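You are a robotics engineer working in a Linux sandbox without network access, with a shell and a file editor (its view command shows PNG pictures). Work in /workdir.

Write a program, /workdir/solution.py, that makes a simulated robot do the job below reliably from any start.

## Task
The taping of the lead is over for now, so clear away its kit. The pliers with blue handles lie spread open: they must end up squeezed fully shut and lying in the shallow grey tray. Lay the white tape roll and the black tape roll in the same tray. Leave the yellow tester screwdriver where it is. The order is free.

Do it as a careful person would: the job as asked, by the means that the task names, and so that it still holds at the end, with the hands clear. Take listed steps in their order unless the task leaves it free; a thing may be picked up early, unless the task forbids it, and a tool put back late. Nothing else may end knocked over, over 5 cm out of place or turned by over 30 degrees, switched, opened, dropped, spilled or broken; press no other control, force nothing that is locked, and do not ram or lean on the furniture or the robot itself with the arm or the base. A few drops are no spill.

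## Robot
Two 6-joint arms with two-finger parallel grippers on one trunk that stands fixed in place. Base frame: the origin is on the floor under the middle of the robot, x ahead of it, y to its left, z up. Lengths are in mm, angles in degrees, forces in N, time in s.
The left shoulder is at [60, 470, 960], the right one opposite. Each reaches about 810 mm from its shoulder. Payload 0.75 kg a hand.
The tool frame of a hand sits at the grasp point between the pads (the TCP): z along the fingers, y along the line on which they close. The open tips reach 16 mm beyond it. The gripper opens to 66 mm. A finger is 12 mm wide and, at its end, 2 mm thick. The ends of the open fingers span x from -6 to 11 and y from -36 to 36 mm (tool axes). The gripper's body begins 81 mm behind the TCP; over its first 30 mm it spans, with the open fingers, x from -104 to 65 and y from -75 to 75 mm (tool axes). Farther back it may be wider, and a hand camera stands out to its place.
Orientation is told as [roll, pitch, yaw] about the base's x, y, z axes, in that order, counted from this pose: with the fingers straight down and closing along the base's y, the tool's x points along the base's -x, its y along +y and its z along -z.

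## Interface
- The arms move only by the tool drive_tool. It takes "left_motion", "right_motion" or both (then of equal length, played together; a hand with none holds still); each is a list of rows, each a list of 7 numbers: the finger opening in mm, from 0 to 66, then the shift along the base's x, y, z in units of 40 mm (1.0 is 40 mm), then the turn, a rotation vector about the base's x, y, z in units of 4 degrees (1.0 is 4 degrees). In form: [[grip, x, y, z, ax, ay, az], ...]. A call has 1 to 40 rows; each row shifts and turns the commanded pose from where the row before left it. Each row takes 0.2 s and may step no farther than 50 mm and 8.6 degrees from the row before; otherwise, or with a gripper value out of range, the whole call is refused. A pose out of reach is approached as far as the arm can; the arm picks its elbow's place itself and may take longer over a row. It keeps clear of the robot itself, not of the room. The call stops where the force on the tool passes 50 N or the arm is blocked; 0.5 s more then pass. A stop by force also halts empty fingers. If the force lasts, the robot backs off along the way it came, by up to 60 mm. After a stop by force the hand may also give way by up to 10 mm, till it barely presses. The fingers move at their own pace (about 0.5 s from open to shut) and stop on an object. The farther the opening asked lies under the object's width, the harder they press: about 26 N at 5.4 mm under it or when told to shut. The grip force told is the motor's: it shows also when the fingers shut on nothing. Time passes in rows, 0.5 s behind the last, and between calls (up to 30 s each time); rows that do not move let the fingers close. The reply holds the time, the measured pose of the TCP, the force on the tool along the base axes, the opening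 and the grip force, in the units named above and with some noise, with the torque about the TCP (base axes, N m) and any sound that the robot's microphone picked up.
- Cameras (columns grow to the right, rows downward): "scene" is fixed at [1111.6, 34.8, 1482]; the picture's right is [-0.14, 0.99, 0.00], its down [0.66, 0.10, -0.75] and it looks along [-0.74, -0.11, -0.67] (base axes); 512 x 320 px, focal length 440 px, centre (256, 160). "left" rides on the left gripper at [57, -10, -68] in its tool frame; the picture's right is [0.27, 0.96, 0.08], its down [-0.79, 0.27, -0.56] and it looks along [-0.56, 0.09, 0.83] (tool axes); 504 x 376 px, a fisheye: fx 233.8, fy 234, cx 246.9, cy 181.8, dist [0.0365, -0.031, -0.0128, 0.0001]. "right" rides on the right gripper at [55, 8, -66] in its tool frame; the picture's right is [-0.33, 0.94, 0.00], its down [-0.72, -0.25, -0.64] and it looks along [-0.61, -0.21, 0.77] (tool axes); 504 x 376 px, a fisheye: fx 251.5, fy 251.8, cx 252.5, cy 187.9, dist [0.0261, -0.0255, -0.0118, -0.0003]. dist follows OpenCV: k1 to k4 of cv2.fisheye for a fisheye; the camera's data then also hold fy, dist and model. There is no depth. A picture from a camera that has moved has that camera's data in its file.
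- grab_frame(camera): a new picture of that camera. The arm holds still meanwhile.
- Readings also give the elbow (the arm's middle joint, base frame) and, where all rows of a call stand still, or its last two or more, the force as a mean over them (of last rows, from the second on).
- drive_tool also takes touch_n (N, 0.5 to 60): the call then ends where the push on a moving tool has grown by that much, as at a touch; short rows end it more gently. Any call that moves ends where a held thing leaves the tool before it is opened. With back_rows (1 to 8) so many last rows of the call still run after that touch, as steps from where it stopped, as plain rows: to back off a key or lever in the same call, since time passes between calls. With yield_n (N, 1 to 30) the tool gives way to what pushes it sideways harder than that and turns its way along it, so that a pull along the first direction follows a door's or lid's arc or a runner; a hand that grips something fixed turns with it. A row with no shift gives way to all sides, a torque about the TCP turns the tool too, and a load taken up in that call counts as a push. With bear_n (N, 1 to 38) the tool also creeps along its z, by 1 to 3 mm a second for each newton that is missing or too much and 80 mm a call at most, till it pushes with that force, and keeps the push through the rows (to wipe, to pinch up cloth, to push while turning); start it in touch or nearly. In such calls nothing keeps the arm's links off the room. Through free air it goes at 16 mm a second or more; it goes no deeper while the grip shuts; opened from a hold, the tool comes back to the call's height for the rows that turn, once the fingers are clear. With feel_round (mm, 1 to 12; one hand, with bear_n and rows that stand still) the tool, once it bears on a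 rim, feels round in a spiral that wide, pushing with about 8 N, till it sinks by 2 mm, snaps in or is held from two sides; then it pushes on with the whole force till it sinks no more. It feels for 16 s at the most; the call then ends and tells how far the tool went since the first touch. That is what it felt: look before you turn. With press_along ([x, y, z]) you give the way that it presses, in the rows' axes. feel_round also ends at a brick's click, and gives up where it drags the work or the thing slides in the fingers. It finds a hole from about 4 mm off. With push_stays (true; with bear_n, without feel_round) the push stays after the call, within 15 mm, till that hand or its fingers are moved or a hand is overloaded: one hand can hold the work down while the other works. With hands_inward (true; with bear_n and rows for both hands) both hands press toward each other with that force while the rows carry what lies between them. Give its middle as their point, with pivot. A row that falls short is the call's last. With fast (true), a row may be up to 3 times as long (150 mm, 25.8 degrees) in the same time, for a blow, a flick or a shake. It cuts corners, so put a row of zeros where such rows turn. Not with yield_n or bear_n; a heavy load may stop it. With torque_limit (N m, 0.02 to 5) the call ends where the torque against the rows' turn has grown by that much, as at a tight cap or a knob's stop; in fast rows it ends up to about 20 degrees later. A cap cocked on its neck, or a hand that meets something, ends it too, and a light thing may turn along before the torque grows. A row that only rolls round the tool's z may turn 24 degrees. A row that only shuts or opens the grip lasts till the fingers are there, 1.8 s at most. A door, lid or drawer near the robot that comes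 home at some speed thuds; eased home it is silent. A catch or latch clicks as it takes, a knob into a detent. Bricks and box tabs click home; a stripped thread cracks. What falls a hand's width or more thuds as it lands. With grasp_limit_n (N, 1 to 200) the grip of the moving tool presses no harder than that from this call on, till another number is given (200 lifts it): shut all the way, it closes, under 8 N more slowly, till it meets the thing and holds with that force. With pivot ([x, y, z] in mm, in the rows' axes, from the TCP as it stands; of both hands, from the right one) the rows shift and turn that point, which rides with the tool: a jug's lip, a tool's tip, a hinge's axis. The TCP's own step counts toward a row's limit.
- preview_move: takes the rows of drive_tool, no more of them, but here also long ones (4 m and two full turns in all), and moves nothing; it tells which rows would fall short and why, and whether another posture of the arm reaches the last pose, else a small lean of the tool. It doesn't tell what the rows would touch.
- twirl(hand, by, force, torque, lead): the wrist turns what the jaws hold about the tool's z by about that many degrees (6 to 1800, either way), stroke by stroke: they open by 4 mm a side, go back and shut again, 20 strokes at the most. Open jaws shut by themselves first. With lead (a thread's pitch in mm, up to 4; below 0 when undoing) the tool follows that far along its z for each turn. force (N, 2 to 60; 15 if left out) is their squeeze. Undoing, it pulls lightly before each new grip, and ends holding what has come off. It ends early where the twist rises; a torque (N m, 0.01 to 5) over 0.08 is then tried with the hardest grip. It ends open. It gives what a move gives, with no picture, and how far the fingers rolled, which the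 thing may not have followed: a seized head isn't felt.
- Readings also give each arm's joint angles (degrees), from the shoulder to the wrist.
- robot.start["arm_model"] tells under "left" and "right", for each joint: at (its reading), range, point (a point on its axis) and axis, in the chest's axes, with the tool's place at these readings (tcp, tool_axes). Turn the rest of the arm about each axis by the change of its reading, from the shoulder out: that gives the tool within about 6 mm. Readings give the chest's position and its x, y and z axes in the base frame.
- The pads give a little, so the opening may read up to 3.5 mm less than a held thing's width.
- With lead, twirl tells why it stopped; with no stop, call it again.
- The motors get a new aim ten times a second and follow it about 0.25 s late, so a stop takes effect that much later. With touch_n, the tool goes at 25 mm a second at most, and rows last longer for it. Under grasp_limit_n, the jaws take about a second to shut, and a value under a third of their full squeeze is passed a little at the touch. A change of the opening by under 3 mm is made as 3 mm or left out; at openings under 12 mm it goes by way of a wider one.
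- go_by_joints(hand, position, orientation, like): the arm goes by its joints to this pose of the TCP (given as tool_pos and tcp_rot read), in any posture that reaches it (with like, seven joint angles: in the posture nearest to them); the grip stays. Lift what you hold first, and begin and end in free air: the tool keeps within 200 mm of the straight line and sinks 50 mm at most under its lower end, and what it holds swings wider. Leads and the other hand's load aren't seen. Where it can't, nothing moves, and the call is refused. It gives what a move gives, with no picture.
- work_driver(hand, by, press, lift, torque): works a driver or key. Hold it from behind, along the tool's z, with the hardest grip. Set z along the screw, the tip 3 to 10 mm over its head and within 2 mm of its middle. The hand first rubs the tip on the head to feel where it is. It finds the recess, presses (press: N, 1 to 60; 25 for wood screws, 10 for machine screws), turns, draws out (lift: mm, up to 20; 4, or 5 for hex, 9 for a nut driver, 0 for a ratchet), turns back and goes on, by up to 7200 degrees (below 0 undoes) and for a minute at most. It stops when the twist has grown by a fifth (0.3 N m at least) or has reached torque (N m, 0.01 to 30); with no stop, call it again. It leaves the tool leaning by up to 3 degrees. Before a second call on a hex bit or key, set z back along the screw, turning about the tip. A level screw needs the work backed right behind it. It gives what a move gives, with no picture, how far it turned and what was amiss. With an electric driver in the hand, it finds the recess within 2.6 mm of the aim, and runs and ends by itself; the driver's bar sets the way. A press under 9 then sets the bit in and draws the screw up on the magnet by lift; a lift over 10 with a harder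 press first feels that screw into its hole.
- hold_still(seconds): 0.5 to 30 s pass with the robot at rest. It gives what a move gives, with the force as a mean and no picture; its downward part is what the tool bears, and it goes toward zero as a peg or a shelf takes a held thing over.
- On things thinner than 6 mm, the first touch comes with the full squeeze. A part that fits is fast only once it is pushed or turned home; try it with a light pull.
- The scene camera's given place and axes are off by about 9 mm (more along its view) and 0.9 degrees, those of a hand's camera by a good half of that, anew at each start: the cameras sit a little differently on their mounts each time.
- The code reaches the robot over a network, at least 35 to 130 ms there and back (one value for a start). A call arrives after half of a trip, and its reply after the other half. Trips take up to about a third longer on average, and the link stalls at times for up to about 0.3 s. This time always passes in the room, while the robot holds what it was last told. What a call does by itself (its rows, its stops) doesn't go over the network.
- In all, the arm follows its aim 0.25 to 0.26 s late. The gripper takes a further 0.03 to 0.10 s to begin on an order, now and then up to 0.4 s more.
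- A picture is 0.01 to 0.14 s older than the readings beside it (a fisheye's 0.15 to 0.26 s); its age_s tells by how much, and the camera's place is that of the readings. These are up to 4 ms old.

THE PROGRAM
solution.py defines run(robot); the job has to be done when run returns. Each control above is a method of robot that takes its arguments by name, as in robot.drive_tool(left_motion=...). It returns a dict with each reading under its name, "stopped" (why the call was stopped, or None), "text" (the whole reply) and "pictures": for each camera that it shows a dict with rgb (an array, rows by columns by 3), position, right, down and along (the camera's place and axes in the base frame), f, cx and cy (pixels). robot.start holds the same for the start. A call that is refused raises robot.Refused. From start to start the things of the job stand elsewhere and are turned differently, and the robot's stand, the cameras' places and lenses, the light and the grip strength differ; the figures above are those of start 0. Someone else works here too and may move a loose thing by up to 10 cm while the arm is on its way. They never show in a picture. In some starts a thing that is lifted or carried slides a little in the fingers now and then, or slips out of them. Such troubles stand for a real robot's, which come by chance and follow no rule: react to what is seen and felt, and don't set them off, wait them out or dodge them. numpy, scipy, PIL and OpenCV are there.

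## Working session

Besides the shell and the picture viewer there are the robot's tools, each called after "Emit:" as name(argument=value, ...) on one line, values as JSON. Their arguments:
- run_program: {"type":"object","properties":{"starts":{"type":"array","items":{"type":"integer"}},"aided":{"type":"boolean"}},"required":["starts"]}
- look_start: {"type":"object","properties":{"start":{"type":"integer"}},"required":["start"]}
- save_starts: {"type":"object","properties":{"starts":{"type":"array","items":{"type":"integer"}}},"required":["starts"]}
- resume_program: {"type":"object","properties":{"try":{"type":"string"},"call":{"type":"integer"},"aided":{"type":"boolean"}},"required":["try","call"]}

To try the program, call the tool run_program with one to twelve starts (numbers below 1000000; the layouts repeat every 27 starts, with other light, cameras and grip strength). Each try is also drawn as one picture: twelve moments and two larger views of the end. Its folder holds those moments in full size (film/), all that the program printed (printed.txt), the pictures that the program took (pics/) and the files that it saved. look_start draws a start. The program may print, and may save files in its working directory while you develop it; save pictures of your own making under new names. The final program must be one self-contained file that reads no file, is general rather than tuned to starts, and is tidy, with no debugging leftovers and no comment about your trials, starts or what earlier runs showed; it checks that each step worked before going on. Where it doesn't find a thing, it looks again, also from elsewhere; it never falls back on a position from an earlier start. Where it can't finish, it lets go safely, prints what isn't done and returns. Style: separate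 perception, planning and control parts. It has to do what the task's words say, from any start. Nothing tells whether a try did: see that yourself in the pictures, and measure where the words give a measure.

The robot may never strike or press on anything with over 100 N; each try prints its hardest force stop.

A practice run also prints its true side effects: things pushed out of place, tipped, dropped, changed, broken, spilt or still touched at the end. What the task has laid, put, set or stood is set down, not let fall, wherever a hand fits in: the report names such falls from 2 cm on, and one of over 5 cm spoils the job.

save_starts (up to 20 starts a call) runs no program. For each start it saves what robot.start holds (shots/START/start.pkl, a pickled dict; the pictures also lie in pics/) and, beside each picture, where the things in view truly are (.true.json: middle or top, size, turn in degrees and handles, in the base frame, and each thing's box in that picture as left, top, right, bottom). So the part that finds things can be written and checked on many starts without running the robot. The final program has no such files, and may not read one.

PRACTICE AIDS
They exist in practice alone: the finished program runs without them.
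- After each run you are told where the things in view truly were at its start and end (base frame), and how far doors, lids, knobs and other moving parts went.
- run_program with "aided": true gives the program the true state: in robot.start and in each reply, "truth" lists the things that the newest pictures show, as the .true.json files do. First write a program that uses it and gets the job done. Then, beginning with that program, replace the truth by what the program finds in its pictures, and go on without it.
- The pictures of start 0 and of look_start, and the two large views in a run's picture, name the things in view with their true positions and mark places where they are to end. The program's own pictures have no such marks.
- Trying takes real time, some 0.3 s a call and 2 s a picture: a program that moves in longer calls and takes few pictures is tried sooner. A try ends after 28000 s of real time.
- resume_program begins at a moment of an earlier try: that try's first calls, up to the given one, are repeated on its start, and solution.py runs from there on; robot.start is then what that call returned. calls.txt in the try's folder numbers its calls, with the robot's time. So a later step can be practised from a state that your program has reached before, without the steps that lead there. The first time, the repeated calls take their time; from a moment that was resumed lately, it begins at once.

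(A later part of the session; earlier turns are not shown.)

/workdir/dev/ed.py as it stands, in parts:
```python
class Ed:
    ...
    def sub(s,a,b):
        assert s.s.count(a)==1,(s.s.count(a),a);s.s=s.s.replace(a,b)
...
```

```bash
cd /workdir && cat src/e_plan.py
```

```text
# ======================================================================================
# Planning
# ======================================================================================

CARRY_HEIGHT = 42.0     # of a carried thing's underside over the bench: well over the tray's rim
# The gripper's body in the tool frame.
HAND_BODY = np.array([*product((-25, 25), (-75, -40, 0, 40, 75), (-81, -111)),
                      *product((-104, -65), (-28, 28), (-81, -130))], float)


def beyond(value, limit, unit):
    """A cost that grows with the square of how far a value passes its limit."""
    return (np.maximum(value - limit, 0.0) / unit) ** 2


class Kinematics:
    """One arm with its elbow up. Its joints: swing, shoulder lift, elbow bend and the wrist's three."""

    TOOL_ON_STRAIGHT_WRIST = turn("y", 90.0)

    def __init__(self, model, chest):
        shoulder, elbow, wrist = np.array(model["point"])[[1, 3, 5]]
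        self.shoulder = shoulder + chest
        self.upper, self.fore = length(elbow - shoulder), length(wrist - elbow)
        self.hand = length(model["tcp"] - wrist)

    def wrist(self, position, rotation):
        """The wrist's middle, from the shoulder."""
        return position - self.hand * rotation[..., 2] - self.shoulder

    def joints(self, position, rotation):
        wrist = self.wrist(position, rotation)
        span = length(wrist)
        at_shoulder, at_wrist = (np.degrees(np.arccos(np.clip((a * a + span ** 2 - b * b) / (2 * a * span), -1, 1)))
                                 for a, b in ((self.upper, self.fore), (self.fore, self.upper)))
        swing, rise = bearing(wrist), np.degrees(np.arcsin(wrist[..., 2] / span))
        bent = turn("y", rise - at_wrist) @ turn("z", -swing) @ rotation @ self.TOOL_ON_STRAIGHT_WRIST.T
        return np.stack([swing, rise + at_shoulder, at_shoulder + at_wrist,
                         np.degrees(np.arctan2(bent[..., 1, 0], -bent[..., 2, 0])),
                         np.degrees(np.arccos(np.clip(bent[..., 0, 0], -1, 1))),
                         np.degrees(np.arctan2(bent[..., 0, 1], bent[..., 0, 2]))], axis=-1)

    def pose(self, joints):
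        upper = turn("z", joints[0]) @ turn("y", -joints[1])
        fore = upper @ turn("y", joints[2])
        tool = fore @ turn("x", joints[3]) @ turn("y", joints[4]) @ turn("x", joints[5])
        position = self.shoulder + self.upper * upper[:, 0] + self.fore * fore[:, 0] + self.hand * tool[:, 0]
        return position, tool @ self.TOOL_ON_STRAIGHT_WRIST

    def strain(self, position, rotation):
        """0 for an easy pose, more near full stretch, a straight wrist or a joint's end; inf past them."""
        swing, lift, bend, roll, pitch, twist = np.moveaxis(self.joints(position, rotation), -1, 0)
        spare = self.upper + self.fore - length(self.wrist(position, rotation))
        cost = (beyond(-spare, -45, 15) + beyond(-pitch, -28, 8) + beyond(-lift, -18, 5)
                + beyond(abs(roll), 35, 20) + beyond(abs(twist), 120, 30) + (twist / 200) ** 2)
        possible = ((spare > 5) & (lift > 12) & (bend < 155) & (pitch > 12) & (pitch < 120)
                    & (abs(swing) < 120) & (abs(roll) < 85) & (abs(twist) < 167))
        return np.where(possible, cost, np.inf)

    def way(self, start, end, shares):
        """Poses between two: round the shoulder, at an even climb, never through the twist's dead end."""
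        def unfold(position, rotation):
            wrist = self.wrist(position, rotation)
            local = Rotation.from_matrix(turn("z", -bearing(wrist)) @ rotation @ FINGERS_DOWN)
            return np.r_[bearing(wrist), length(wrist[:2]), position[2], local.as_euler("XYZ", degrees=True)]

        first, last = unfold(*start), unfold(*end)
        swing, radius, z, *angles = (first + np.outer(shares, last - first)).T
        rotations = (turn("z", swing) @ turn("x", angles[0]) @ turn("y", angles[1]) @ turn("z", angles[2])
                     @ FINGERS_DOWN)
        xy = self.shoulder[:2] + radius[:, None] * heading(swing) + self.hand * rotations[:, :2, 2]
        return at_height(xy, z), rotations


@dataclass(frozen=True)
class Hold:
    """The tool's pose in the frame of the thing that it holds."""
    offset: np.ndarray
    rotation: np.ndarray

    @classmethod
    def astride(cls, thing, flip, pitch, cant):
        """The pads on both sides of the thing's middle, the lowest fingertip on the ground."""
        rotation = turn("z", flip) @ turn("x", cant) @ turn("y", -pitch) @ FINGERS_DOWN
        tips = np.array(list(product(FINGER_OUTLINE[2:4, 0], (-FULL_OPENING / 2, FULL_OPENING / 2), [TIP_REACH])))
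        height = -np.min(tips @ rotation[2])
        depth = (thing.height / 2 - height - PAD_MIDDLE * rotation[2, 0]) / rotation[2, 2]
        return cls(at_height(-rotation @ [PAD_MIDDLE, 0.0, depth], height), rotation)

    @classmethod
    def of(cls, thing, position, rotation):
        spin = turn("z", -thing.yaw)
        return cls(spin @ (position - thing.middle), spin @ rotation)

    def pose(self, middle, yaw):
        spin = turn("z", yaw)
        return middle + spin @ self.offset, spin @ self.rotation

    def carried(self, thing, position, rotation):
        """The thing where it is when the tool has this pose."""
        spin = rotation @ self.rotation.T
        return replace(thing, middle=position - spin @ self.offset, yaw=float(bearing(spin[:, 0])))


class Surroundings:
    """What a hand has to keep off: the tray's walls, other things, unknown clutter, the robot's own deck."""

    STEP, REACH = 2.0, 600.0
    CLUTTER_HEIGHT = 75.0
    DECK_FRONT, DECK_TOP = 100.0, -40.0     # from a shoulder

    def __init__(self, workplace, thing, views=()):
        self.tray = tray = workplace.tray
        self.bench = tray.middle[2]
        self.grid = level_grid((tray.middle + thing.middle) / 2, self.REACH, self.STEP, self.bench)
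        room = tray.room(self.grid)
        low = (np.abs(room + tray.WALL / 2) < tray.WALL / 2 + 0.5) | self._covered_by(workplace.others(thing.name))
        self.low_gap = self._gap_to(low)
        self.bare, compared = bare_bench(views, self.grid)
        explained = (self._gap_to(low | self._covered_by([thing])) < 18) | (room > 0)
        self.clutter = ndimage.binary_opening(compared & ~self.bare & ~explained, iterations=6)
        self.clutter_gap = self._gap_to(self.clutter)

    def _covered_by(self, things):
        mask = np.zeros(self.grid.shape[:2], np.uint8)
        for thing in things:
            for centre, radius in zip(*thing.discs()):
                cv2.circle(mask, self._cells(centre).tolist(), round(radius / self.STEP), 1, -1)
        return mask > 0

    def _gap_to(self, mask):
        return np.minimum(self.STEP * cv2.distanceTransform((~mask).astype(np.uint8), cv2.DIST_L2, 5), self.REACH)

    def _cells(self, points):
        cells = np.rint((points[..., :2] - self.grid[0, 0, :2]) / self.STEP).astype(int)
        return np.clip(cells, 0, len(self.grid) - 1)

    def read(self, chart, points):
        cells = self._cells(points)
        return chart[cells[..., 1], cells[..., 0]]

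    def hand_cost(self, arm, position, rotation, opening):
        """How tightly the hand fits at these poses."""
        camera = arm.eye.seat - 8 * arm.eye.seat_axes[2] + 16 * np.vstack([np.eye(3), -np.eye(3)])
        shape = np.vstack([finger_corners(opening, -1), finger_corners(opening, 1), camera, HAND_BODY])
        points = position[:, None] + shape @ np.swapaxes(rotation, -1, -2)
        height = points[..., 2] - self.bench
        from_deck = points - arm.kinematics.shoulder - [self.DECK_FRONT, 0.0, self.DECK_TOP]
        low = np.maximum(self.read(self.low_gap, points), 2 * (height - self.tray.height))
        clutter = np.maximum(self.read(self.clutter_gap, points), height - self.CLUTTER_HEIGHT)
        deck = from_deck[..., [0, 2]].max(axis=-1)
        return (beyond(-low.min(axis=1), -12, 2) + beyond(-deck.min(axis=1), -15, 2)
                + beyond(-clutter.min(axis=1), -15, 5) + 0.5 * np.sum(np.minimum(low, clutter) < 1, axis=1)
                + beyond(-height[:, -len(camera) - len(HAND_BODY):].min(axis=1), -22, 3))

    def tray_spots(self, thing):
        """Places and turns in which the thing lies free in the tray, and how tight each is."""
        ticks = [np.arange(-(half // 6), half // 6 + 1) * 6 for half in self.tray.size / 2 - 25]
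        local = at_height(np.array(list(product(*ticks))), self.tray.WALL)
        middles = self.tray.middle + local @ turn("z", self.tray.yaw).T
        yaws = self.tray.yaw + np.arange(0, 360, 15 if isinstance(thing, Roll) else 5)
        return self._spots(thing, middles, yaws, np.minimum(self.low_gap, self.tray.room(self.grid)), 4)

    def bench_spots(self, thing):
        """The same for bare bench, where a thing can be put down on its way."""
        gap = np.minimum(self.low_gap, self._gap_to(~ndimage.binary_closing(self.bare, iterations=5)))
        return self._spots(thing, self.grid[::8, ::8][gap[::8, ::8] > 40], np.arange(0, 360, 15), gap, 15)

    def _spots(self, thing, middles, yaws, gap, least):
        centres, radii = replace(as_held(thing), middle=np.zeros(3), yaw=0.0, lean=(0.0, 0.0)).discs()
        turned = centres @ np.swapaxes(turn("z", yaws), -1, -2)
        room = np.array([np.min(self.read(gap, middles[:, None] + discs) - radii, axis=1) for discs in turned])
        which_yaw, which_middle = np.nonzero(room > least)
        return middles[which_middle], yaws[which_yaw], beyond(-room[room > least], -20, 4)


def as_held(thing):
    """The thing as it is once the fingers have closed on it."""
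    return replace(thing, spread=0.0) if isinstance(thing, Pliers) else thing


def grip_width(thing):
    """About what the fingers read when they hold the thing."""
    return 2 * thing.radius if isinstance(thing, Roll) else 38 * thing.scale


def cheapest(arm, hold, middles, yaws, costs, surroundings, opening):
    """The best of these poses of the thing for this hold: its whole cost, middle and yaw."""
    positions, rotations = hold.pose(middles, yaws)
    costs = costs + np.maximum(arm.strain(positions, rotations), arm.strain(positions + CARRY_HEIGHT * UP, rotations))
    order = np.argsort(costs)
    best = (np.inf, None, None)
    for batch in np.array_split(order, 1 + len(order) // 600):
        if len(batch) == 0 or costs[batch[0]] >= best[0]:
            break
        totals = costs[batch] + surroundings.hand_cost(arm, positions[batch], rotations[batch], opening)
        if totals.min() < best[0]:
            winner = batch[totals.argmin()]
            best = (totals.min(), middles[winner], yaws[winner])
    return best


@dataclass(frozen=True)
class Transfer:
    cost: float
    arm: "Arm"
    hold: Hold
    pick_yaw: float
    goal: Thing
    to_tray: bool = True


def release_opening(width):
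    return min(width + 10.0, FULL_OPENING)


def plan_transfer(arm, thing, spots, surroundings):
    """The easiest way for this arm to bring the thing to one of the spots; its cost is inf if there is none."""
    middles, yaws, costs = spots
    costs = costs + 0.004 * length((middles - arm.kinematics.shoulder)[:, :2])     # leave the far side free
    if isinstance(thing, Roll):
        pick_yaws, grips = np.arange(0.0, 360.0, 10.0), product([0], range(-20, 45, 5), [0])
    else:
        pick_yaws, grips = np.array([thing.yaw]), product([0, 180], range(-25, 40, 5), range(-12, 13, 3))

    def awkwardness(grip):
        flip, pitch, cant = grip
        return flip / 90 + (pitch / 15) ** 2 + (cant / 3) ** 2

    best = Transfer(np.inf, arm, None, 0.0, thing)
    for grip in sorted(grips, key=awkwardness):
        hold = Hold.astride(thing, *grip)
        cost, _, pick_yaw = cheapest(arm, hold, np.tile(thing.middle, (len(pick_yaws), 1)), pick_yaws,
                                     awkwardness(grip), surroundings, FULL_OPENING)
        if cost >= best.cost:
            continue
        cost, middle, yaw = cheapest(arm, hold, middles, yaws, cost + costs, surroundings,
                                     release_opening(grip_width(thing)))
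        if cost >= best.cost:
            continue
        way = arm.kinematics.way(hold.pose(thing.middle + CARRY_HEIGHT * UP, pick_yaw),
                                 hold.pose(middle + CARRY_HEIGHT * UP, yaw), np.linspace(0.1, 0.9, 9))
        cost += surroundings.hand_cost(arm, *way, grip_width(thing)).mean()
        if cost < best.cost:
            best = Transfer(cost, arm, hold, pick_yaw, replace(as_held(thing), middle=middle, yaw=yaw))
    return best


def plan_relay(first, second, thing, surroundings):
    """The first arm's part in bringing the thing to the tray by way of a spot that both arms reach."""
    middles, yaws, costs = surroundings.bench_spots(thing)
    turns = (0, 90, 180, 270) if isinstance(thing, Roll) else (0, 180)
    onward = [second.strain(*Hold.astride(thing, flip, pitch, 0).pose(middles + CARRY_HEIGHT * UP, yaws)) + pitch / 15
              for flip, pitch in product(turns, (0, 15))]
    plan = plan_transfer(first, thing, (middles, yaws, costs + np.min(onward, axis=0)), surroundings)
    rest = plan_transfer(second, plan.goal, surroundings.tray_spots(thing), surroundings)
    return replace(plan, cost=plan.cost + rest.cost, to_tray=False)


def meeting_place(arms, tray):
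    """A place ahead of the robot, as far from one shoulder as from the other."""
    middle = np.mean([arm.kinematics.shoulder for arm in arms], axis=0)
    return at_height(middle + [290.0, 0.0, 0.0], tray.middle[2])


def renew_goal(arm, hold, goal, surroundings):
    """The best spot in the tray for the thing as it is held, close to the old goal if that will do."""
    middles, yaws, costs = surroundings.tray_spots(goal)
    change = 0.03 * (length((middles - goal.middle)[:, :2]) + np.abs(wrap(yaws - goal.yaw)))
    _, middle, yaw = cheapest(arm, hold, middles, yaws, costs + change, surroundings, release_opening(arm.width))
    return None if middle is None else replace(goal, middle=middle, yaw=yaw)


def viewing_pose(arm, target, height, swing):
    """A pose from which the hand's camera has the target in clear sight, swung so many mm to the side."""
    away = target - arm.kinematics.shoulder
    distance = length(away[:2])
    direction = bearing(away) + np.degrees(swing / distance)
    radii, pitches = np.array(list(product(range(200, 700, 10), range(-20, 25, 5)))).T
    positions = at_height(arm.kinematics.shoulder[:2] + radii[:, None] * heading(direction), target[2] + height)
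    rotations = turn("z", direction) @ turn("y", -pitches) @ FINGERS_DOWN
    sight = np.einsum("nij,ni->nj", rotations, target - positions) - arm.eye.seat
    off_fingers = np.degrees(np.arctan2(-sight[:, 0], sight[:, 2]))
    cost = (arm.strain(positions, rotations) + ((off_fingers - 17) / 6) ** 2 + (pitches / 12) ** 2
            + beyond(arm.kinematics.shoulder[0] - positions[:, 0], -190, 15))
    return positions[cost.argmin()], rotations[cost.argmin()]


def arm_balls(kinematics, position, rotation):
    """Balls that cover an arm and its hand: their centres and radii."""
    swing, lift = kinematics.joints(position, rotation)[:2]
    elbow = kinematics.shoulder + kinematics.upper * (turn("z", swing) @ turn("y", -lift))[:, 0]
    corners = [kinematics.shoulder - 40 * UP, elbow, position - kinematics.hand * rotation[:, 2],
               position - 25 * rotation[:, 2]]
    links = np.vstack([np.linspace(a, b, 10) for a, b in zip(corners, corners[1:])])
    body = position + HAND_BODY @ rotation.T
    return np.vstack([links, body]), np.r_[np.full(len(links), 45.0), np.full(len(body), 25.0)]


def resting_pose(kinematics, height, eye, watched):
    """A pose close to the shoulder in which the arm hides the least of the watched points from eye."""
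    outward = np.sign(kinematics.shoulder[1])
    poses = [(at_height(kinematics.shoulder[:2] + 230 * heading(outward * swing), height),
              turn("z", outward * swing) @ FINGERS_DOWN) for swing in (10, 35, -15)]

    def hidden(pose):
        centres, radii = arm_balls(kinematics, *pose)
        return render_balls(centres, radii + 30.0, eye, watched, 10.0).mean()

    return min(poses, key=lambda pose: round(hidden(pose), 2))
```

```bash
cd /workdir && cat src/f_control.py src/g_job.py dev/harness.py dev/build.sh dev/ed.py
```

```text
# ======================================================================================
# Control
# ======================================================================================

class JointLag:
    """How far each soft joint rests behind its command: a sag, and friction against its last motion."""

    def __init__(self):
        friction = np.array([0.1, 1.1, 0.35, 0.15, 0.15, 0.2])
        self.state = np.stack([np.zeros(6), friction], axis=1)
        self.doubt = np.array([np.diag([0.5, 0.3 * value]) ** 2 for value in friction])
        self.limits = (0.3 * friction, 2.5 * friction)

    def expected(self, directions):
        return self.state[:, 0] + directions * self.state[:, 1]

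    def forget_sag(self):
        self.doubt[:, 0, 0] += 0.5 ** 2

    def learn(self, directions, lags, travel):
        """One step of a Kalman filter for each joint that was driven."""
        self.doubt += np.diag([0.08 + 0.003 * travel, 0.02 + 0.0005 * travel]) ** 2
        for joint in np.flatnonzero(directions):
            row, doubt = np.array([1.0, directions[joint]]), self.doubt[joint]
            gain = doubt @ row / (row @ doubt @ row + 0.08 ** 2)
            self.state[joint] += gain * (lags[joint] - row @ self.state[joint])
            self.doubt[joint] = doubt - np.outer(gain, row @ doubt)
        self.state[:, 1] = np.clip(self.state[:, 1], *self.limits)


class Arm:
    """One arm. Its poses are the true ones as far as its camera has found them."""

    def __init__(self, robot, name, bench):
        self.robot, self.name = robot, name
        self.kinematics = Kinematics(robot.start["arm_model"][name], np.array(robot.start["chest position"]))
        self._note(robot.start)
        picture = robot.start["pictures"][name]
        self.eye = HandEye(picture, self.position, self.read_rotation, bench)
        self.eye.take_in(picture, self.width)
        self.lag = JointLag()
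        self.command = self.joints
        self.opening = FULL_OPENING

    def _note(self, reply):
        self.position = np.array(reply[f"{self.name}_tool_pos"], float)
        angles = reply[f"{self.name}_tcp_rot"]
        self.read_rotation = Rotation.from_euler("xyz", angles, degrees=True).as_matrix() @ FINGERS_DOWN
        self.joints = self.kinematics.joints(self.position, self.read_rotation)
        self.width = reply[f"{self.name}_width"]
        self.force = np.array(reply[f"{self.name}_wrist_force"], float)

    @property
    def rotation(self):
        return from_rotvec(self.eye.skew) @ self.read_rotation

    def _as_read(self, rotation):
        return from_rotvec(-self.eye.skew) @ rotation

    def strain(self, position, rotation):
        return self.kinematics.strain(position, self._as_read(rotation))

    def distance_to(self, place):
        return length((place - self.kinematics.shoulder)[:2])

    def look(self, load=None):
        return self.eye.take_in(self.robot.grab_frame(camera=self.name)["pictures"][self.name], self.width, load)

    def _drive(self, commands, rest=1):
        """Send joint commands as rows, then stand still for some; False if the call was stopped."""
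        rows = []
        poses = [self.kinematics.pose(joints) for joints in [self.command, *commands]]
        for (position, rotation), (next_position, next_rotation) in zip(poses, poses[1:]):
            shift, spin = next_position - position, to_rotvec(next_rotation @ rotation.T)
            parts = int(max(length(shift) / 48, length(spin) / 8.3)) + 1
            rows += [[self.opening, *(shift / parts / 40), *(spin / parts / 4)]] * parts
        rows = np.array(rows + [[self.opening] + [0.0] * 6] * rest).tolist()
        for first in range(0, len(rows), 40):
            reply = self.robot.drive_tool(**{f"{self.name}_motion": rows[first:first + 40]})
            self._note(reply)
            if reply["stopped"]:
                print(f"{self.name} arm: {reply['stopped']}")
                self.command = self.joints
                self.lag.forget_sag()
                return False
        self.command = [self.command, *commands][-1]
        return True

    def _lead(self, aims, start):
        """Commands that run ahead of the aims by each joint's lag, and the joints' last directions."""
        commands, directions, mark, lead = [], np.zeros(6), start, self.command - start
        for aim in aims:
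            moving = np.abs(aim - mark) > 0.06
            directions, mark = np.where(moving, np.sign(aim - mark), directions), np.where(moving, aim, mark)
            commands.append(aim + np.where(directions == 0, lead, self.lag.expected(directions)))
        return commands, directions

    def _within_reach(self, position, rotation):
        """The position, drawn in toward the shoulder as far as the arm's reach demands."""
        inward = at_height(-heading(bearing(self.kinematics.wrist(position, rotation))), 0.0)
        goals = position + np.arange(0, 400, 2)[:, None] * inward
        spans = length(self.kinematics.wrist(goals, rotation))
        return goals[np.argmax(spans < self.kinematics.upper + self.kinematics.fore - 4)]

    def move(self, position, rotation=None, pace=30.0, within=6.0):
        """Go to a pose at so many mm a row, correcting till it is near enough; False if stopped."""
        rotation = self.read_rotation if rotation is None else self._as_read(rotation)
        position = self._within_reach(position, rotation)
        goal = (position, rotation)
        for _ in range(4):
            here = (self.position, self.read_rotation)
            positions, rotations = self.kinematics.way(here, goal, np.linspace(0, 1, 9))
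            travel = length(np.diff(positions, axis=0)).sum()
            spin = length(to_rotvec(rotations[1:] @ np.swapaxes(rotations[:-1], 1, 2))).sum()
            count = int(1.4 * max(travel, 4.5 * spin) / pace) + 1 + (travel > 6)
            shares = np.arange(1, count + 1) / count
            eased = shares - 0.4 * np.sin(2 * np.pi * shares) / (2 * np.pi)
            aims = self.kinematics.joints(*self.kinematics.way(here, goal, eased))
            commands, directions = self._lead(aims, self.joints)
            if not self._drive(commands):
                return False
            if np.abs(self.command - self.joints).max() > 6:
                self.command = self.joints + self.lag.expected(directions)      # the rows fell short
            else:
                self.lag.learn(directions, self.command - self.joints, travel + 2 * spin)
            askew = length(to_rotvec(rotation @ self.read_rotation.T))
            if length((position - self.position) * [1, 1, 0.6]) < within and askew < 1 + within / 3:
                break
        return True

    def lower(self, position, rotation, within):
        """Sink toward a pose, steering to within so many mm, till something bears the hand; then ease off.

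        Returns how far above the pose the hand came to rest, or None if it met nothing.
        """
        rotation = self._as_read(rotation)
        aim, joints = self.position, self.joints
        heights = [aim[2] + 5.0, aim[2] + 2.5, aim[2]]
        while aim[2] > position[2] - 25.0:
            miss, above = (position - self.position)[:2], self.position[2] - position[2]
            steers = length(miss) > within and above > 4.0 and heights[-2] - heights[-1] > 1.0
            aim = aim + at_height(0.4 * steers * miss, -3.5 if above > 10.0 else -2.5)
            before, joints = joints, self.kinematics.joints(self._within_reach(aim, rotation), rotation)
            if not self._drive(self._lead([joints], before)[0], rest=0):
                return self.position[2] - position[2]
            heights.append(self.position[2])
            if heights[-3] - heights[-1] < 1.5 and heights[-1] - aim[2] > (7.5 if above > 10.0 else 3.5):
                self._drive([self.joints + self.lag.expected(np.array([0, -0.7, 0, 0, 0, 0]))], rest=0)
                return self.position[2] - position[2]
        return None

    def rise_to(self, height, pace=20.0):
        """Go straight up till the TCP is at least this high over the bench."""
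        z = self.eye.bench + height
        return z < self.position[2] + 8.0 or self.move(at_height(self.position, z), pace=pace)

    def set_fingers(self, opening):
        self.opening = float(opening)
        self._drive([], rest=3)




# ======================================================================================
# The job
# ======================================================================================

KIT = ("pliers", "white roll", "black roll")
FAR_VIEW, NEAR_VIEW = 230.0, 170.0      # heights of the TCP over the bench
EASY_COST = 10.0                        # a harder transfer is split between the arms if that helps


class Setback(Exception):
    """A step didn't work; the hand is empty, and the job goes on from a new look."""


class Job:
    def __init__(self, robot):
        self.robot = robot
        bench = min(robot.start[f"{name}_tool_pos"][2] for name in HANDS) - FAR_VIEW
        self.arms = [Arm(robot, name, bench) for name in HANDS]
        self.out_working = set(self.arms)
        self.workplace = Workplace()
        self.scene = self.without_arms(robot.start["pictures"]["scene"])

    # ---- Looking ----------------------------------------------------------------------

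    @property
    def bench(self):
        return min((arm.eye for arm in self.arms), key=lambda eye: eye.bench_doubt).bench

    @property
    def work_middle(self):
        """The tray's place or, till that is known, the point that the scene camera is aimed at."""
        if self.workplace.tray:
            return self.workplace.tray.middle
        return self.scene.position + self.scene.axes[2] * (self.bench - self.scene.position[2]) / self.scene.axes[2, 2]

    def without_arms(self, picture):
        view = View(picture)
        for arm in self.arms:
            view = view.without(*arm_balls(arm.kinematics, arm.position, arm.rotation))
        return view

    def make_way(self, worker=None):
        """Bring the arms to rest, except the one that is to work."""
        for arm in self.arms:
            if arm in self.out_working and arm is not worker:
                arm.rise_to(NEAR_VIEW)
                height = max(self.bench + FAR_VIEW + 20.0, arm.kinematics.shoulder[2] + 60.0)
                watched = level_grid(self.work_middle, 300.0, 50.0, self.bench)
                arm.move(*resting_pose(arm.kinematics, height, self.scene.position, watched), within=20.0)
        self.out_working = {worker}

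    def nearest_arm(self, place):
        return min(self.arms, key=lambda arm: arm.distance_to(place))

    def view(self, arm, place, height, swing):
        """Look at a place with a hand's camera."""
        self.make_way(arm)
        if arm.eye.bench_doubt > 30.0 and self.workplace.tray:
            arm.eye.bench, arm.eye.bench_doubt = self.bench, 10.0
        arm.rise_to(NEAR_VIEW - 50.0)
        arm.opening = FULL_OPENING
        arm.move(*viewing_pose(arm, at_height(place, arm.eye.bench), height, swing), within=15.0)
        view = arm.look()
        if self.workplace.tray:
            self.workplace.follow_tray(view, search=self.workplace.tray.room(place) > 0)
        return view

    def places_to_look(self, name):
        """Where the named thing or the tray may be, the likeliest place first."""
        if name in self.workplace.things:
            yield self.workplace.things[name].middle
        else:
            yield from self.scene_hints(name)[:1]
        self.make_way()
        self.scene = self.without_arms(self.robot.grab_frame(camera="scene")["pictures"]["scene"])
        yield from self.scene_hints(name)[:3]
        around = self.work_middle + at_height(270.0 * heading(np.arange(0, 360, 45)), 0.0)
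        yield from filter(self.can_view, [self.work_middle, *around])

    def scene_hints(self, name):
        if name == "tray":
            found = filter(None, [find_tray(self.scene, self.work_middle, 550.0)])
        else:
            found = find_thing(self.scene, name, at_height(self.work_middle, self.bench), 480.0)
        return [thing.middle for thing in found if self.can_view(thing.middle)]

    def can_view(self, place):
        arm = self.nearest_arm(place)
        return arm.distance_to(place) < 800.0 and place[0] > arm.kinematics.shoulder[0] + 100.0

    def locate_tray(self):
        for place in self.places_to_look("tray"):
            arm = self.nearest_arm(place)
            views = [self.view(arm, place, FAR_VIEW, swing) for swing in (-40.0, 40.0)]
            if arm.eye.knows_bench and self.workplace.measure_tray(views, place):
                return
        raise Setback("the tray wasn't found")

    def locate(self, name):
        """Get two good views of the thing; returns the arm that took them."""
        for place in self.places_to_look(name):
            arm = self.nearest_arm(place)
            if self.examine(arm, name, place):
                return arm
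        raise Setback("not found")

    def examine(self, arm, name, place):
        first = self.workplace.follow(name, self.view(arm, place, FAR_VIEW, -35.0), place)
        place, height = (first.middle, NEAR_VIEW) if first else (place, FAR_VIEW)
        return self.workplace.follow(name, self.view(arm, place, height, 35.0), place)

    def check_tray(self, arm):
        """Look again at the tray and at all that ought to lie in it."""
        workplace = self.workplace
        unseen = [thing.name for thing in workplace.things.values() if workplace.in_tray(thing)]
        for swing in (0.0, 70.0, -70.0):
            view = self.view(arm, workplace.tray.middle, NEAR_VIEW, swing)
            unseen = [name for name in unseen
                      if not (workplace.follow(name, view, workplace.tray.middle) and workplace.is_stowed(name))]
            if not unseen:
                return
        for name in unseen:
            workplace.lose(workplace.things[name])

    # ---- Handling ---------------------------------------------------------------------

    def choose_transfer(self, viewer, name):
        """The easiest of: either arm straight to the tray, or this arm to where the other takes over."""
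        workplace = self.workplace
        thing = workplace.things[name]
        other = next(arm for arm in self.arms if arm is not viewer)
        surroundings = Surroundings(workplace, thing, viewer.eye.views)
        spots = surroundings.tray_spots(thing)
        plans = [plan_transfer(arm, thing, spots, surroundings) for arm in (viewer, other)]
        tray = workplace.tray.middle
        if min(plan.cost for plan in plans) > EASY_COST and other.distance_to(tray) < viewer.distance_to(tray):
            for swing in (-40.0, 40.0):
                self.view(viewer, meeting_place(self.arms, workplace.tray), NEAR_VIEW, swing)
            plans.append(plan_relay(viewer, other, thing, Surroundings(workplace, thing, viewer.eye.views)))
        best = min(plans, key=lambda plan: plan.cost + (plan.arm is other))
        if best.cost == np.inf:
            raise Setback("no arm can bring it to the tray")
        return best

    def reach_for(self, plan, name):
        """Bring the open fingers down on both sides of the thing, keeping an eye on it."""
        arm, workplace = plan.arm, self.workplace
        planned = thing = workplace.things[name]

        def grip_pose():
            return plan.hold.pose(thing.middle, plan.pick_yaw + thing.yaw - planned.yaw)

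        position, rotation = grip_pose()
        arm.move(at_height(position, arm.position[2]), rotation, within=20.0)
        for height, within in ((80.0, 8.0), (30.0, 1.5), (30.0, 1.5), (30.0, 1.5)):
            if not arm.move(position + height * UP, rotation, pace=20.0, within=within):
                raise Setback("the arm was stopped on its way down")
            thing = workplace.follow(name, arm.look(), thing.middle)
            if not thing or length((thing.middle - planned.middle)[:2]) > 25 or abs(wrap(thing.yaw - planned.yaw)) > 12:
                raise Setback("no longer where it was seen")
            position, rotation = grip_pose()
            if height < 50.0 and length((position - arm.position)[:2]) < 2.5:
                break
        rest = arm.lower(position, rotation, within=0.8)
        if rest is None or rest > 5.0:
            raise Setback("the fingers didn't come to rest beside it")

    def grip(self, arm, name):
        """Close the fingers with their whole force, which also squeezes the pliers shut."""
        thing = as_held(self.workplace.things[name])
        self.workplace.lose(thing)
        arm.set_fingers(0.0)
        seen = self.workplace.follow(name, arm.look()) if name == "pliers" else thing
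        if not seen or abs(arm.width - grip_width(seen)) > 10.0 or (name == "pliers" and seen.spread > 3.0):
            self.let_go(arm)
            raise Setback(f"the grip failed")
        return seen

    def carry(self, plan, load):
        """Lift the load and bring it over its goal, leg by leg; returns the hold and the goal."""
        arm, workplace, goal = plan.arm, self.workplace, replace(plan.goal, scale=load.scale)
        load = replace(load, yaw=plan.pick_yaw) if isinstance(load, Roll) else load
        hold, origin, held_width = Hold.of(load, arm.position, arm.rotation), load, arm.width
        pose = (arm.position + CARRY_HEIGHT * UP, arm.rotation)
        for leg in range(20):
            if not arm.move(*pose, pace=16.0, within=3.0):
                arm.set_fingers(0.0)
            load = hold.carried(load, arm.position, arm.rotation)
            workplace.lose(load)
            if arm.width < 0.5 * held_width:
                arm.rise_to(NEAR_VIEW - 50.0)
                raise Setback("slipped out of the fingers")
            view = arm.look(load)
            seen = fit_thing(view, hold.carried(load, arm.position, arm.rotation), flat=False)
            if seen.is_sure:
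                load, hold = seen, Hold.of(seen, arm.position, arm.rotation)
            near = length((load.middle - goal.middle)[:2]) < 30.0
            sees_tray = workplace.follow_tray(view.without(*load.hull()), search=near)
            if plan.to_tray and goal is not origin:
                goal = renew_goal(arm, hold, goal, Surroundings(workplace, load)) or origin
            pose = hold.pose(at_height(goal.middle, view.bench + CARRY_HEIGHT), goal.yaw)
            shift, spin = length((pose[0] - arm.position)[:2]), length(to_rotvec(pose[1] @ arm.rotation.T))
            if shift < 8.0 and spin < 6.0:
                break
            legs = np.ceil(max(shift / 130.0, spin / 70.0))
            pose = [part[0] for part in arm.kinematics.way((arm.position, arm.rotation), pose, [1 / legs])]
        arm.move(*pose, pace=16.0, within=3.0)
        return hold, goal

    def set_down(self, arm, hold, goal):
        goal = self.workplace.laid_flat(goal, arm.eye.bench)
        rest = arm.lower(*hold.pose(goal.middle, goal.yaw), within=2.5)
        self.workplace.lose(goal)
        self.let_go(arm)

    @staticmethod
    def let_go(arm):
        arm.set_fingers(release_opening(arm.width))
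        arm.rise_to(60.0, pace=10.0)

    def stow(self, name):
        """One try at bringing the thing to the tray, or at least nearer to it."""
        viewer = self.locate(name)
        if self.workplace.is_stowed(name):
            return
        plan = self.choose_transfer(viewer, name)
        if plan.arm is not viewer and not self.examine(plan.arm, name, self.workplace.things[name].middle):
            raise Setback("no longer where it was seen")
        self.reach_for(plan, name)
        hold, goal = self.carry(plan, self.grip(plan.arm, name))
        self.set_down(plan.arm, hold, goal)
        if plan.to_tray:
            self.check_tray(plan.arm)

    def left_over(self):
        return [name for name in KIT if not self.workplace.is_stowed(name)]

    def work(self):
        self.locate_tray()
        tries = dict.fromkeys(KIT, 7)
        while names := [name for name in self.left_over() if tries[name] > 0]:
            tries[names[0]] -= 1
            try:
                self.stow(names[0])
            except Setback as setback:
                print(f"{names[0]}: {setback}")


def run(robot):
    job = Job(robot)
    try:
        job.work()
    except (Setback, robot.Refused) as trouble:
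        print(f"Can't go on: {trouble}")
    job.make_way()
    left_over = job.left_over()
    print("Not done: " + ", ".join(left_over) if left_over else "The shut pliers and both rolls lie in the tray.")


# ---- DEV HARNESS ----
import pickle, time, traceback, io
_run=run
def run(robot):
    np.set_printoptions(precision=1,suppress=True,linewidth=200)
    f=open('log.txt','w');V=[];st={'t':0,'T':robot.start.get('truth') or []}
    def L(*a): print(f"{st['t']:6.1f}",*a,file=f,flush=True)
    def S(x):
        if isinstance(x,Thing): return f"<{x.name} {x.middle} y{x.yaw:.1f} l{np.array(x.lean)} s{x.scale:.3f} {getattr(x,'spread',0):.1f} sc{x.score:.2f}>"
        if isinstance(x,Tray): return f"<tray {x.middle} y{x.yaw:.1f} {x.size} sc{x.score:.2f} n{x.sides_seen}>"
        if isinstance(x,Transfer): return f"<plan {x.cost:.1f} {x.arm.name} {S(x.hold)} py{x.pick_yaw} {S(x.goal)} {x.to_tray}>"
        if isinstance(x,Hold): return f"<hold {x.offset} {Rotation.from_matrix(x.rotation@FINGERS_DOWN).as_euler('ZXY',degrees=True)}>"
        if isinstance(x,Arm): return x.name
        if isinstance(x,(list,tuple)): return '('+' '.join(S(y) for y in x[:3])+')'
        if isinstance(x,np.ndarray): return str(x) if x.size<4 else ''
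        if isinstance(x,(float,np.floating)): return f'{x:.1f}'
        return str(x) if isinstance(x,(str,bool,int,np.bool_)) or x is None else ''
    class Proxy:
        def __getattr__(s,n): return getattr(robot,n)
        def drive_tool(s,**k):
            r=robot.drive_tool(**k);h='left' if 'left_motion' in k else 'right';st['t']=r['t']
            L('      .',h[0],len(k[h+'_motion']),r[h+'_tool_pos'],r[h+'_tcp_rot'],r[h+'_wrist_force'],r[h+'_width'],r['stopped'] or '',*[l for l in r['text'].split('\n') if 'sound' in l or 'heard' in l]);return r
        def grab_frame(s,camera):
            r=robot.grab_frame(camera=camera);st['pic']=r['pictures'][camera];st['T']=r.get('truth') or [];return r
    def spy(owner,n,depth=[0]):
        g=owner[n] if isinstance(owner,dict) else getattr(owner,n)
        def w(*a,**k):
            quiet=depth[0]>0;leaf=n.startswith('find_');depth[0]+=leaf;t0=time.process_time()
            try: r=g(*a,**k)
            except Setback as e: L(n,'SETBACK',e);raise
            finally: depth[0]-=leaf
            if not quiet: L(n,*[S(x) for x in a if not isinstance(x,(Thing,Tray,tuple,list,Hold,Transfer))],'->',S(r),f'{time.process_time()-t0:.1f}s')
            return r
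        if isinstance(owner,dict): owner[n]=w
        else: setattr(owner,n,w)
    G=_run.__globals__
    for n in 'fit_thing fit_tray find_tray find_thing plan_transfer plan_relay renew_goal'.split(): spy(G,n)
    for n in 'lower'.split(): spy(Arm,n)
    for n in 'stow locate grip carry check_tray'.split(): spy(Job,n)
    ol=Arm.look
    def look(a,load=None):
        t0=time.process_time();v=ol(a,load);e=a.eye;p=dict(st['pic']);p['rgb']=cv2.imencode('.png',np.asarray(p['rgb'],np.uint8))[1]
        V.append(dict(arm=a.name,pic=p,position=v.position,axes=v.axes,tcp=v.tcp,rotation=v.rotation,width=a.width,bench=e.bench,truth=st['T'],load=load and dict(load.__dict__)))
        L(f'LOOK#{len(V)-1}',a.name,a.position,f'bench {e.bench:.1f}~{e.bench_doubt:.1f}',e.skew,f'{time.process_time()-t0:.1f}s',*[f"{t['name'].split()[-1]}{t['centre']}y{t.get('yaw')}t{t.get('tilt')}" if 'now' not in t else f"now{t['now']}" for t in st['T'] if 'centre' in t and any(k in t['name'] for k in('pliers','roll','tray'))]);return v
    Arm.look=look
    try: _run(Proxy())
    except Exception: traceback.print_exc();L(traceback.format_exc())
    pickle.dump(V,open('views.pkl','wb'));print('t',st['t'],'looks',len(V))
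#!/bin/sh
cd /workdir; cat src/*.py > dev/sol.py
[ "$1" = dev ] && cat dev/sol.py dev/harness.py > solution.py
[ "$1" = final ] && cp dev/sol.py solution.py
python -c "import ast;ast.parse(open('dev/sol.py').read())"
class Ed:
    def __init__(s,n): s.p='/workdir/src/'+n+'.py';s.s=open(s.p).read()
    def __enter__(s): return s
    def __exit__(s,t,*a):
        if t is None: open(s.p,'w').write(s.s)
    def sub(s,a,b):
        assert s.s.count(a)==1,(s.s.count(a),a);s.s=s.s.replace(a,b)
    def span(s,a,b,new):
        assert s.s.count(a)==1,(s.s.count(a),a);i=s.s.index(a);j=len(s.s) if b is None else s.s.index(b,i);s.s=s.s[:i]+new+s.s[j:]
```

View /workdir/start0/pics/000_scene.png

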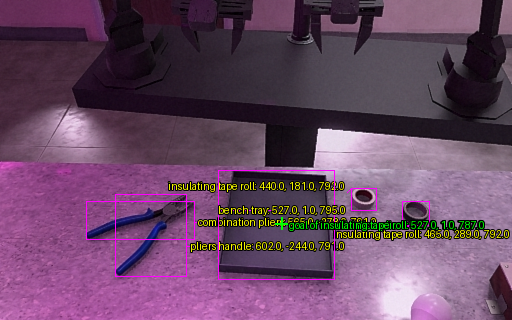

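```bash
cd /workdir/dev && export OMP_NUM_THREADS=1 OPENBLAS_NUM_THREADS=1 && python - <<'E'
from ed import Ed
with Ed('e_plan') as e:
    e.sub("""        return np.minimum(self.STEP * cv2.distanceTransform((~mask).astype(np.uint8), cv2.DIST_L2, 5), self.REACH)""",
"""        return self.STEP * np.minimum(cv2.distanceTransform((~mask).astype(np.uint8), cv2.DIST_L2, 5), len(mask))""")
with Ed('g_job') as e:
    e.sub('f"the grip failed"','"the grip failed"')
    e.sub('for leg in range(20)','for _ in range(20)')
E
./build.sh dev; cat t12.py; timeout 500 python t12.py | tail -60
```

```text
from common import *
from sol import *
from multiprocessing import Pool
import re
def one(s):
    T0=truth(s);tr=find(T0,'bench tray')[0];z0=tr['foot_top_z'][0];d=load(s);h='right' if s==6 else 'left'
    W=[];w=66
    for l in open(f'/workdir/runs/008_start{s}/log.txt'):
        if re.match(r'    \d',l): w=float(l.split()[-1])
        elif l.split()[0] in 'tray high mid hover held placed end'.split(): W.append(w)
    eye=HandEye(d['pictures'][h],*toolpose(d,h),z0+40);eye.take_in(d['pictures'][h],66);O=[];tray=None
    for k,((tag,pic,*_,T),w) in enumerate(zip(pickle.load(open(f'/workdir/runs/008_start{s}/views.pkl','rb')),W)):
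        ld=None
        if tag=='held':
            v=HandView(pic,eye.seat,eye.seat_axes,w);ld=Roll(name='white roll',middle=v.tcp+v.rotation@[2.5,0,8]-8*UP,scale=(w+2)/49)
        v=eye.take_in(pic,w,ld)
        if ld: v=v.without(*ld.hull())
        o=f'{s} {tag:7} {eye.bench-z0:5.1f} {eye.bench_doubt:.1f} {eye.skew}'
        if k==1:
            tray=fit_tray(eye.views[-2:],find_tray(v,at_height(tr['centre'],eye.bench),200),True);f=tray;o+=f' size {tray.size-tr["size"][1::-1]}'
        elif k>1:
            f=fit_tray([v],replace(tray,middle=at_height(tray.middle,eye.bench)),doubt=6)
            g=find_tray(v,at_height(tray.middle+50,eye.bench),140,tray.size);o+=' find '+(f'{length(g.middle-f.middle):.0f}' if g else '-')
        if k>0: o+=f' T {f.score:.2f} {f.sides_seen} {(f.middle-at_height(tr["centre"],eye.bench)).round()} {wrap(f.yaw-tr["yaw"]-90,180):.1f}'
        O.append(o)
    return '\n'.join(O)
for o in Pool(2).imap(one,(1,3,6)): print(o)
1 tray      1.8 4.6 [-1.21  0.39  1.7 ]
1 tray      1.9 4.6 [-1.24  0.27  2.1 ] size [-45.34  32.09] T 0.82 4 [2. 2. 0.] 89.2
1 high      0.5 3.8 [-0.81 -0.08  3.03] find 2 T 0.81 4 [1. 5. 0.] 89.8
1 high      0.7 3.6 [-0.72  0.01  3.2 ] find - T 0.69 2 [2. 4. 0.] 89.8
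1 mid       0.4 2.5 [-1.07  0.3   3.34] find - T 0.00 1 [2. 4. 0.] 89.6
1 hover     0.1 1.7 [-1.13  0.19  3.26] find - T 0.00 0 [2. 4. 0.] 89.4
1 held      0.4 2.0 [-1.08  0.12  3.22] find - T 0.00 1 [2. 4. 0.] 89.6
1 held      0.4 10.0 [-1.08  0.12  3.22] find 1 T 0.76 3 [2. 3. 0.] -89.7
1 placed    0.4 11.0 [-1.08  0.12  3.22] find 1 T 0.78 4 [0. 1. 0.] -89.2
1 high     -0.0 3.8 [-0.52 -0.12  3.32] find - T 0.00 1 [2. 3. 0.] 89.4
1 high      0.7 3.6 [-0.52 -0.37  3.23] find - T 0.00 0 [2. 3. 0.] 89.3
1 mid       1.1 2.5 [-1.09 -0.24  3.09] find - T 0.00 0 [2. 2. 0.] 89.2
1 hover     0.6 1.8 [-1.   -0.25  3.09] find - T 0.00 0 [2. 2. 0.] 89.2
1 held     -0.1 2.0 [-1.05 -0.35  3.07] find - T 0.00 0 [2. 2. 0.] 89.2
1 held     -0.1 6.2 [-1.05 -0.35  3.07] find 9 T 0.63 3 [1. 2. 0.] -89.5
1 placed   -0.1 7.0 [-1.05 -0.35  3.07] find 0 T 0.65 4 [-0.  3.  0.] -89.8
1 end      -0.1 4.1 [-0.14  0.48  3.14] find 1 T 0.77 4 [-0.  4.  0.] -89.7
3 tray     -5.1 4.7 [-1.12  3.66 -0.48]
3 tray     -4.4 4.7 [-1.11  3.79 -0.69] size [-4.58 -2.62] T 0.85 4 [ 2. -5.  0.] 0.9
3 high     -1.6 4.0 [-0.88  4.7  -0.39] find 0 T 0.80 4 [-0. -6.  0.] 0.7
3 high     -1.0 3.9 [-1.17  4.87 -0.2 ] find 0 T 0.86 4 [-0. -5.  0.] 0.7
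3 mid     -11.7 2.2 [-4.08  4.9   0.03] find - T 0.00 1 [-0. -5.  0.] 0.7
3 hover   -11.8 1.5 [-3.93  4.93  0.19] find - T 0.00 1 [-1. -5.  0.] 1.7
3 held    -11.8 1.8 [-4.    4.94  0.28] find - T 0.00 1 [ 1. -5.  0.] 0.6
3 held    -11.8 9.3 [-4.    4.94  0.28] find - T 0.00 2 [-7. -8.  0.] 1.8
3 placed   -1.1 2.6 [-3.45  4.39  0.45] find 9 T 0.00 3 [-4. -8.  0.] 1.7
3 high     -1.1 8.8 [-3.45  4.39  0.45] find - T 0.00 0 [ 2. -5.  0.] 0.9
3 high     -1.2 3.9 [-3.41  4.1   0.55] find - T 0.00 1 [ 4. -5.  0.] 0.7
3 mid     -13.1 2.1 [-5.98  1.86  0.6 ] find 4 T 0.87 3 [-1. -4.  0.] 0.7
3 hover   -12.7 1.4 [-5.89  2.1   0.71] find 24 T 0.71 2 [-1. -4.  0.] 0.7
3 held    -12.3 1.7 [-5.98  2.    0.71] find - T 0.66 2 [ 1. -5.  0.] 0.9
3 held    -12.3 10.2 [-5.98  2.    0.71] find - T 0.00 0 [ 2. -5.  0.] 0.8
3 placed    3.7 2.6 [-1.6   3.88  1.43] find 5 T 0.80 3 [  1. -11.   0.] 1.1
3 end       3.0 4.1 [-1.86  3.94 -1.53] find 1 T 0.79 4 [ 0. -6.  0.] -0.2
6 tray      7.0 4.9 [ 0.85 -1.22  0.67]
6 tray      4.6 5.0 [ 1.01 -1.3   0.66] size [-52.61  29.81] T 0.87 4 [-3.  3.  0.] -89.5
6 high     -0.5 3.7 [ 1.25 -1.03  0.09] find - T 0.62 2 [0. 5. 0.] -89.5
6 high     -1.3 3.7 [ 1.34 -1.44 -0.1 ] find - T 0.66 2 [0. 4. 0.] -89.7
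6 mid      -3.9 2.1 [ 0.9  -1.41 -0.59] find - T 0.00 0 [-3.  3.  0.] -89.5
6 hover    -4.9 1.4 [ 0.87 -1.16 -0.46] find - T 0.00 0 [-3.  3.  0.] -89.5
6 held     -4.2 1.6 [ 0.81 -1.34 -0.31] find - T 0.00 0 [-3.  3.  0.] -89.5
6 held     -4.2 6.2 [ 0.81 -1.34 -0.31] find - T 0.79 2 [-1.  8.  0.] -89.6
6 placed   -4.2 7.0 [ 0.81 -1.34 -0.31] find - T 0.80 2 [-2.  6.  0.] -89.5
6 high     -0.2 3.6 [ 0.54 -0.65 -1.24] find - T 0.64 2 [-5.  0.  0.] 89.9
6 high     -0.1 3.6 [ 0.87 -0.89 -0.86] find - T 0.00 1 [-2.  3.  0.] -89.4
6 mid      -4.4 1.9 [ 0.8  -1.32 -0.17] find - T 0.00 0 [-3.  3.  0.] -89.5
6 hover    -4.6 1.2 [ 0.9  -1.17  0.07] find - T 0.00 0 [-3.  3.  0.] -89.5
6 held     -5.3 1.5 [ 0.98 -1.35  0.24] find - T 0.00 0 [-3.  3.  0.] -89.5
6 held     -5.3 7.0 [ 0.98 -1.35  0.24] find 38 T 0.63 2 [-1.  5.  0.] -89.3
6 placed   -5.3 7.9 [ 0.98 -1.35  0.24] find - T 0.77 2 [1. 5. 0.] -89.1
6 end      -2.0 4.6 [ 1.57 -1.43  1.09] find 2 T 0.79 3 [-2.  4.  0.] -89.3
```

```bash
cd /workdir && dev/build.sh dev && ls runs | tail -5 && tail -5 solution.py
```

```text
004_start2
004_start4
008_start1
008_start3
008_start6
        L(f'LOOK#{len(V)-1}',a.name,a.position,f'bench {e.bench:.1f}~{e.bench_doubt:.1f}',e.skew,f'{time.process_time()-t0:.1f}s',*[f"{t['name'].split()[-1]}{t['centre']}y{t.get('yaw')}t{t.get('tilt')}" if 'now' not in t else f"now{t['now']}" for t in st['T'] if 'centre' in t and any(k in t['name'] for k in('pliers','roll','tray'))]);return v
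    Arm.look=look
    try: _run(Proxy())
    except Exception: traceback.print_exc();L(traceback.format_exc())
    pickle.dump(V,open('views.pkl','wb'));print('t',st['t'],'looks',len(V))
```

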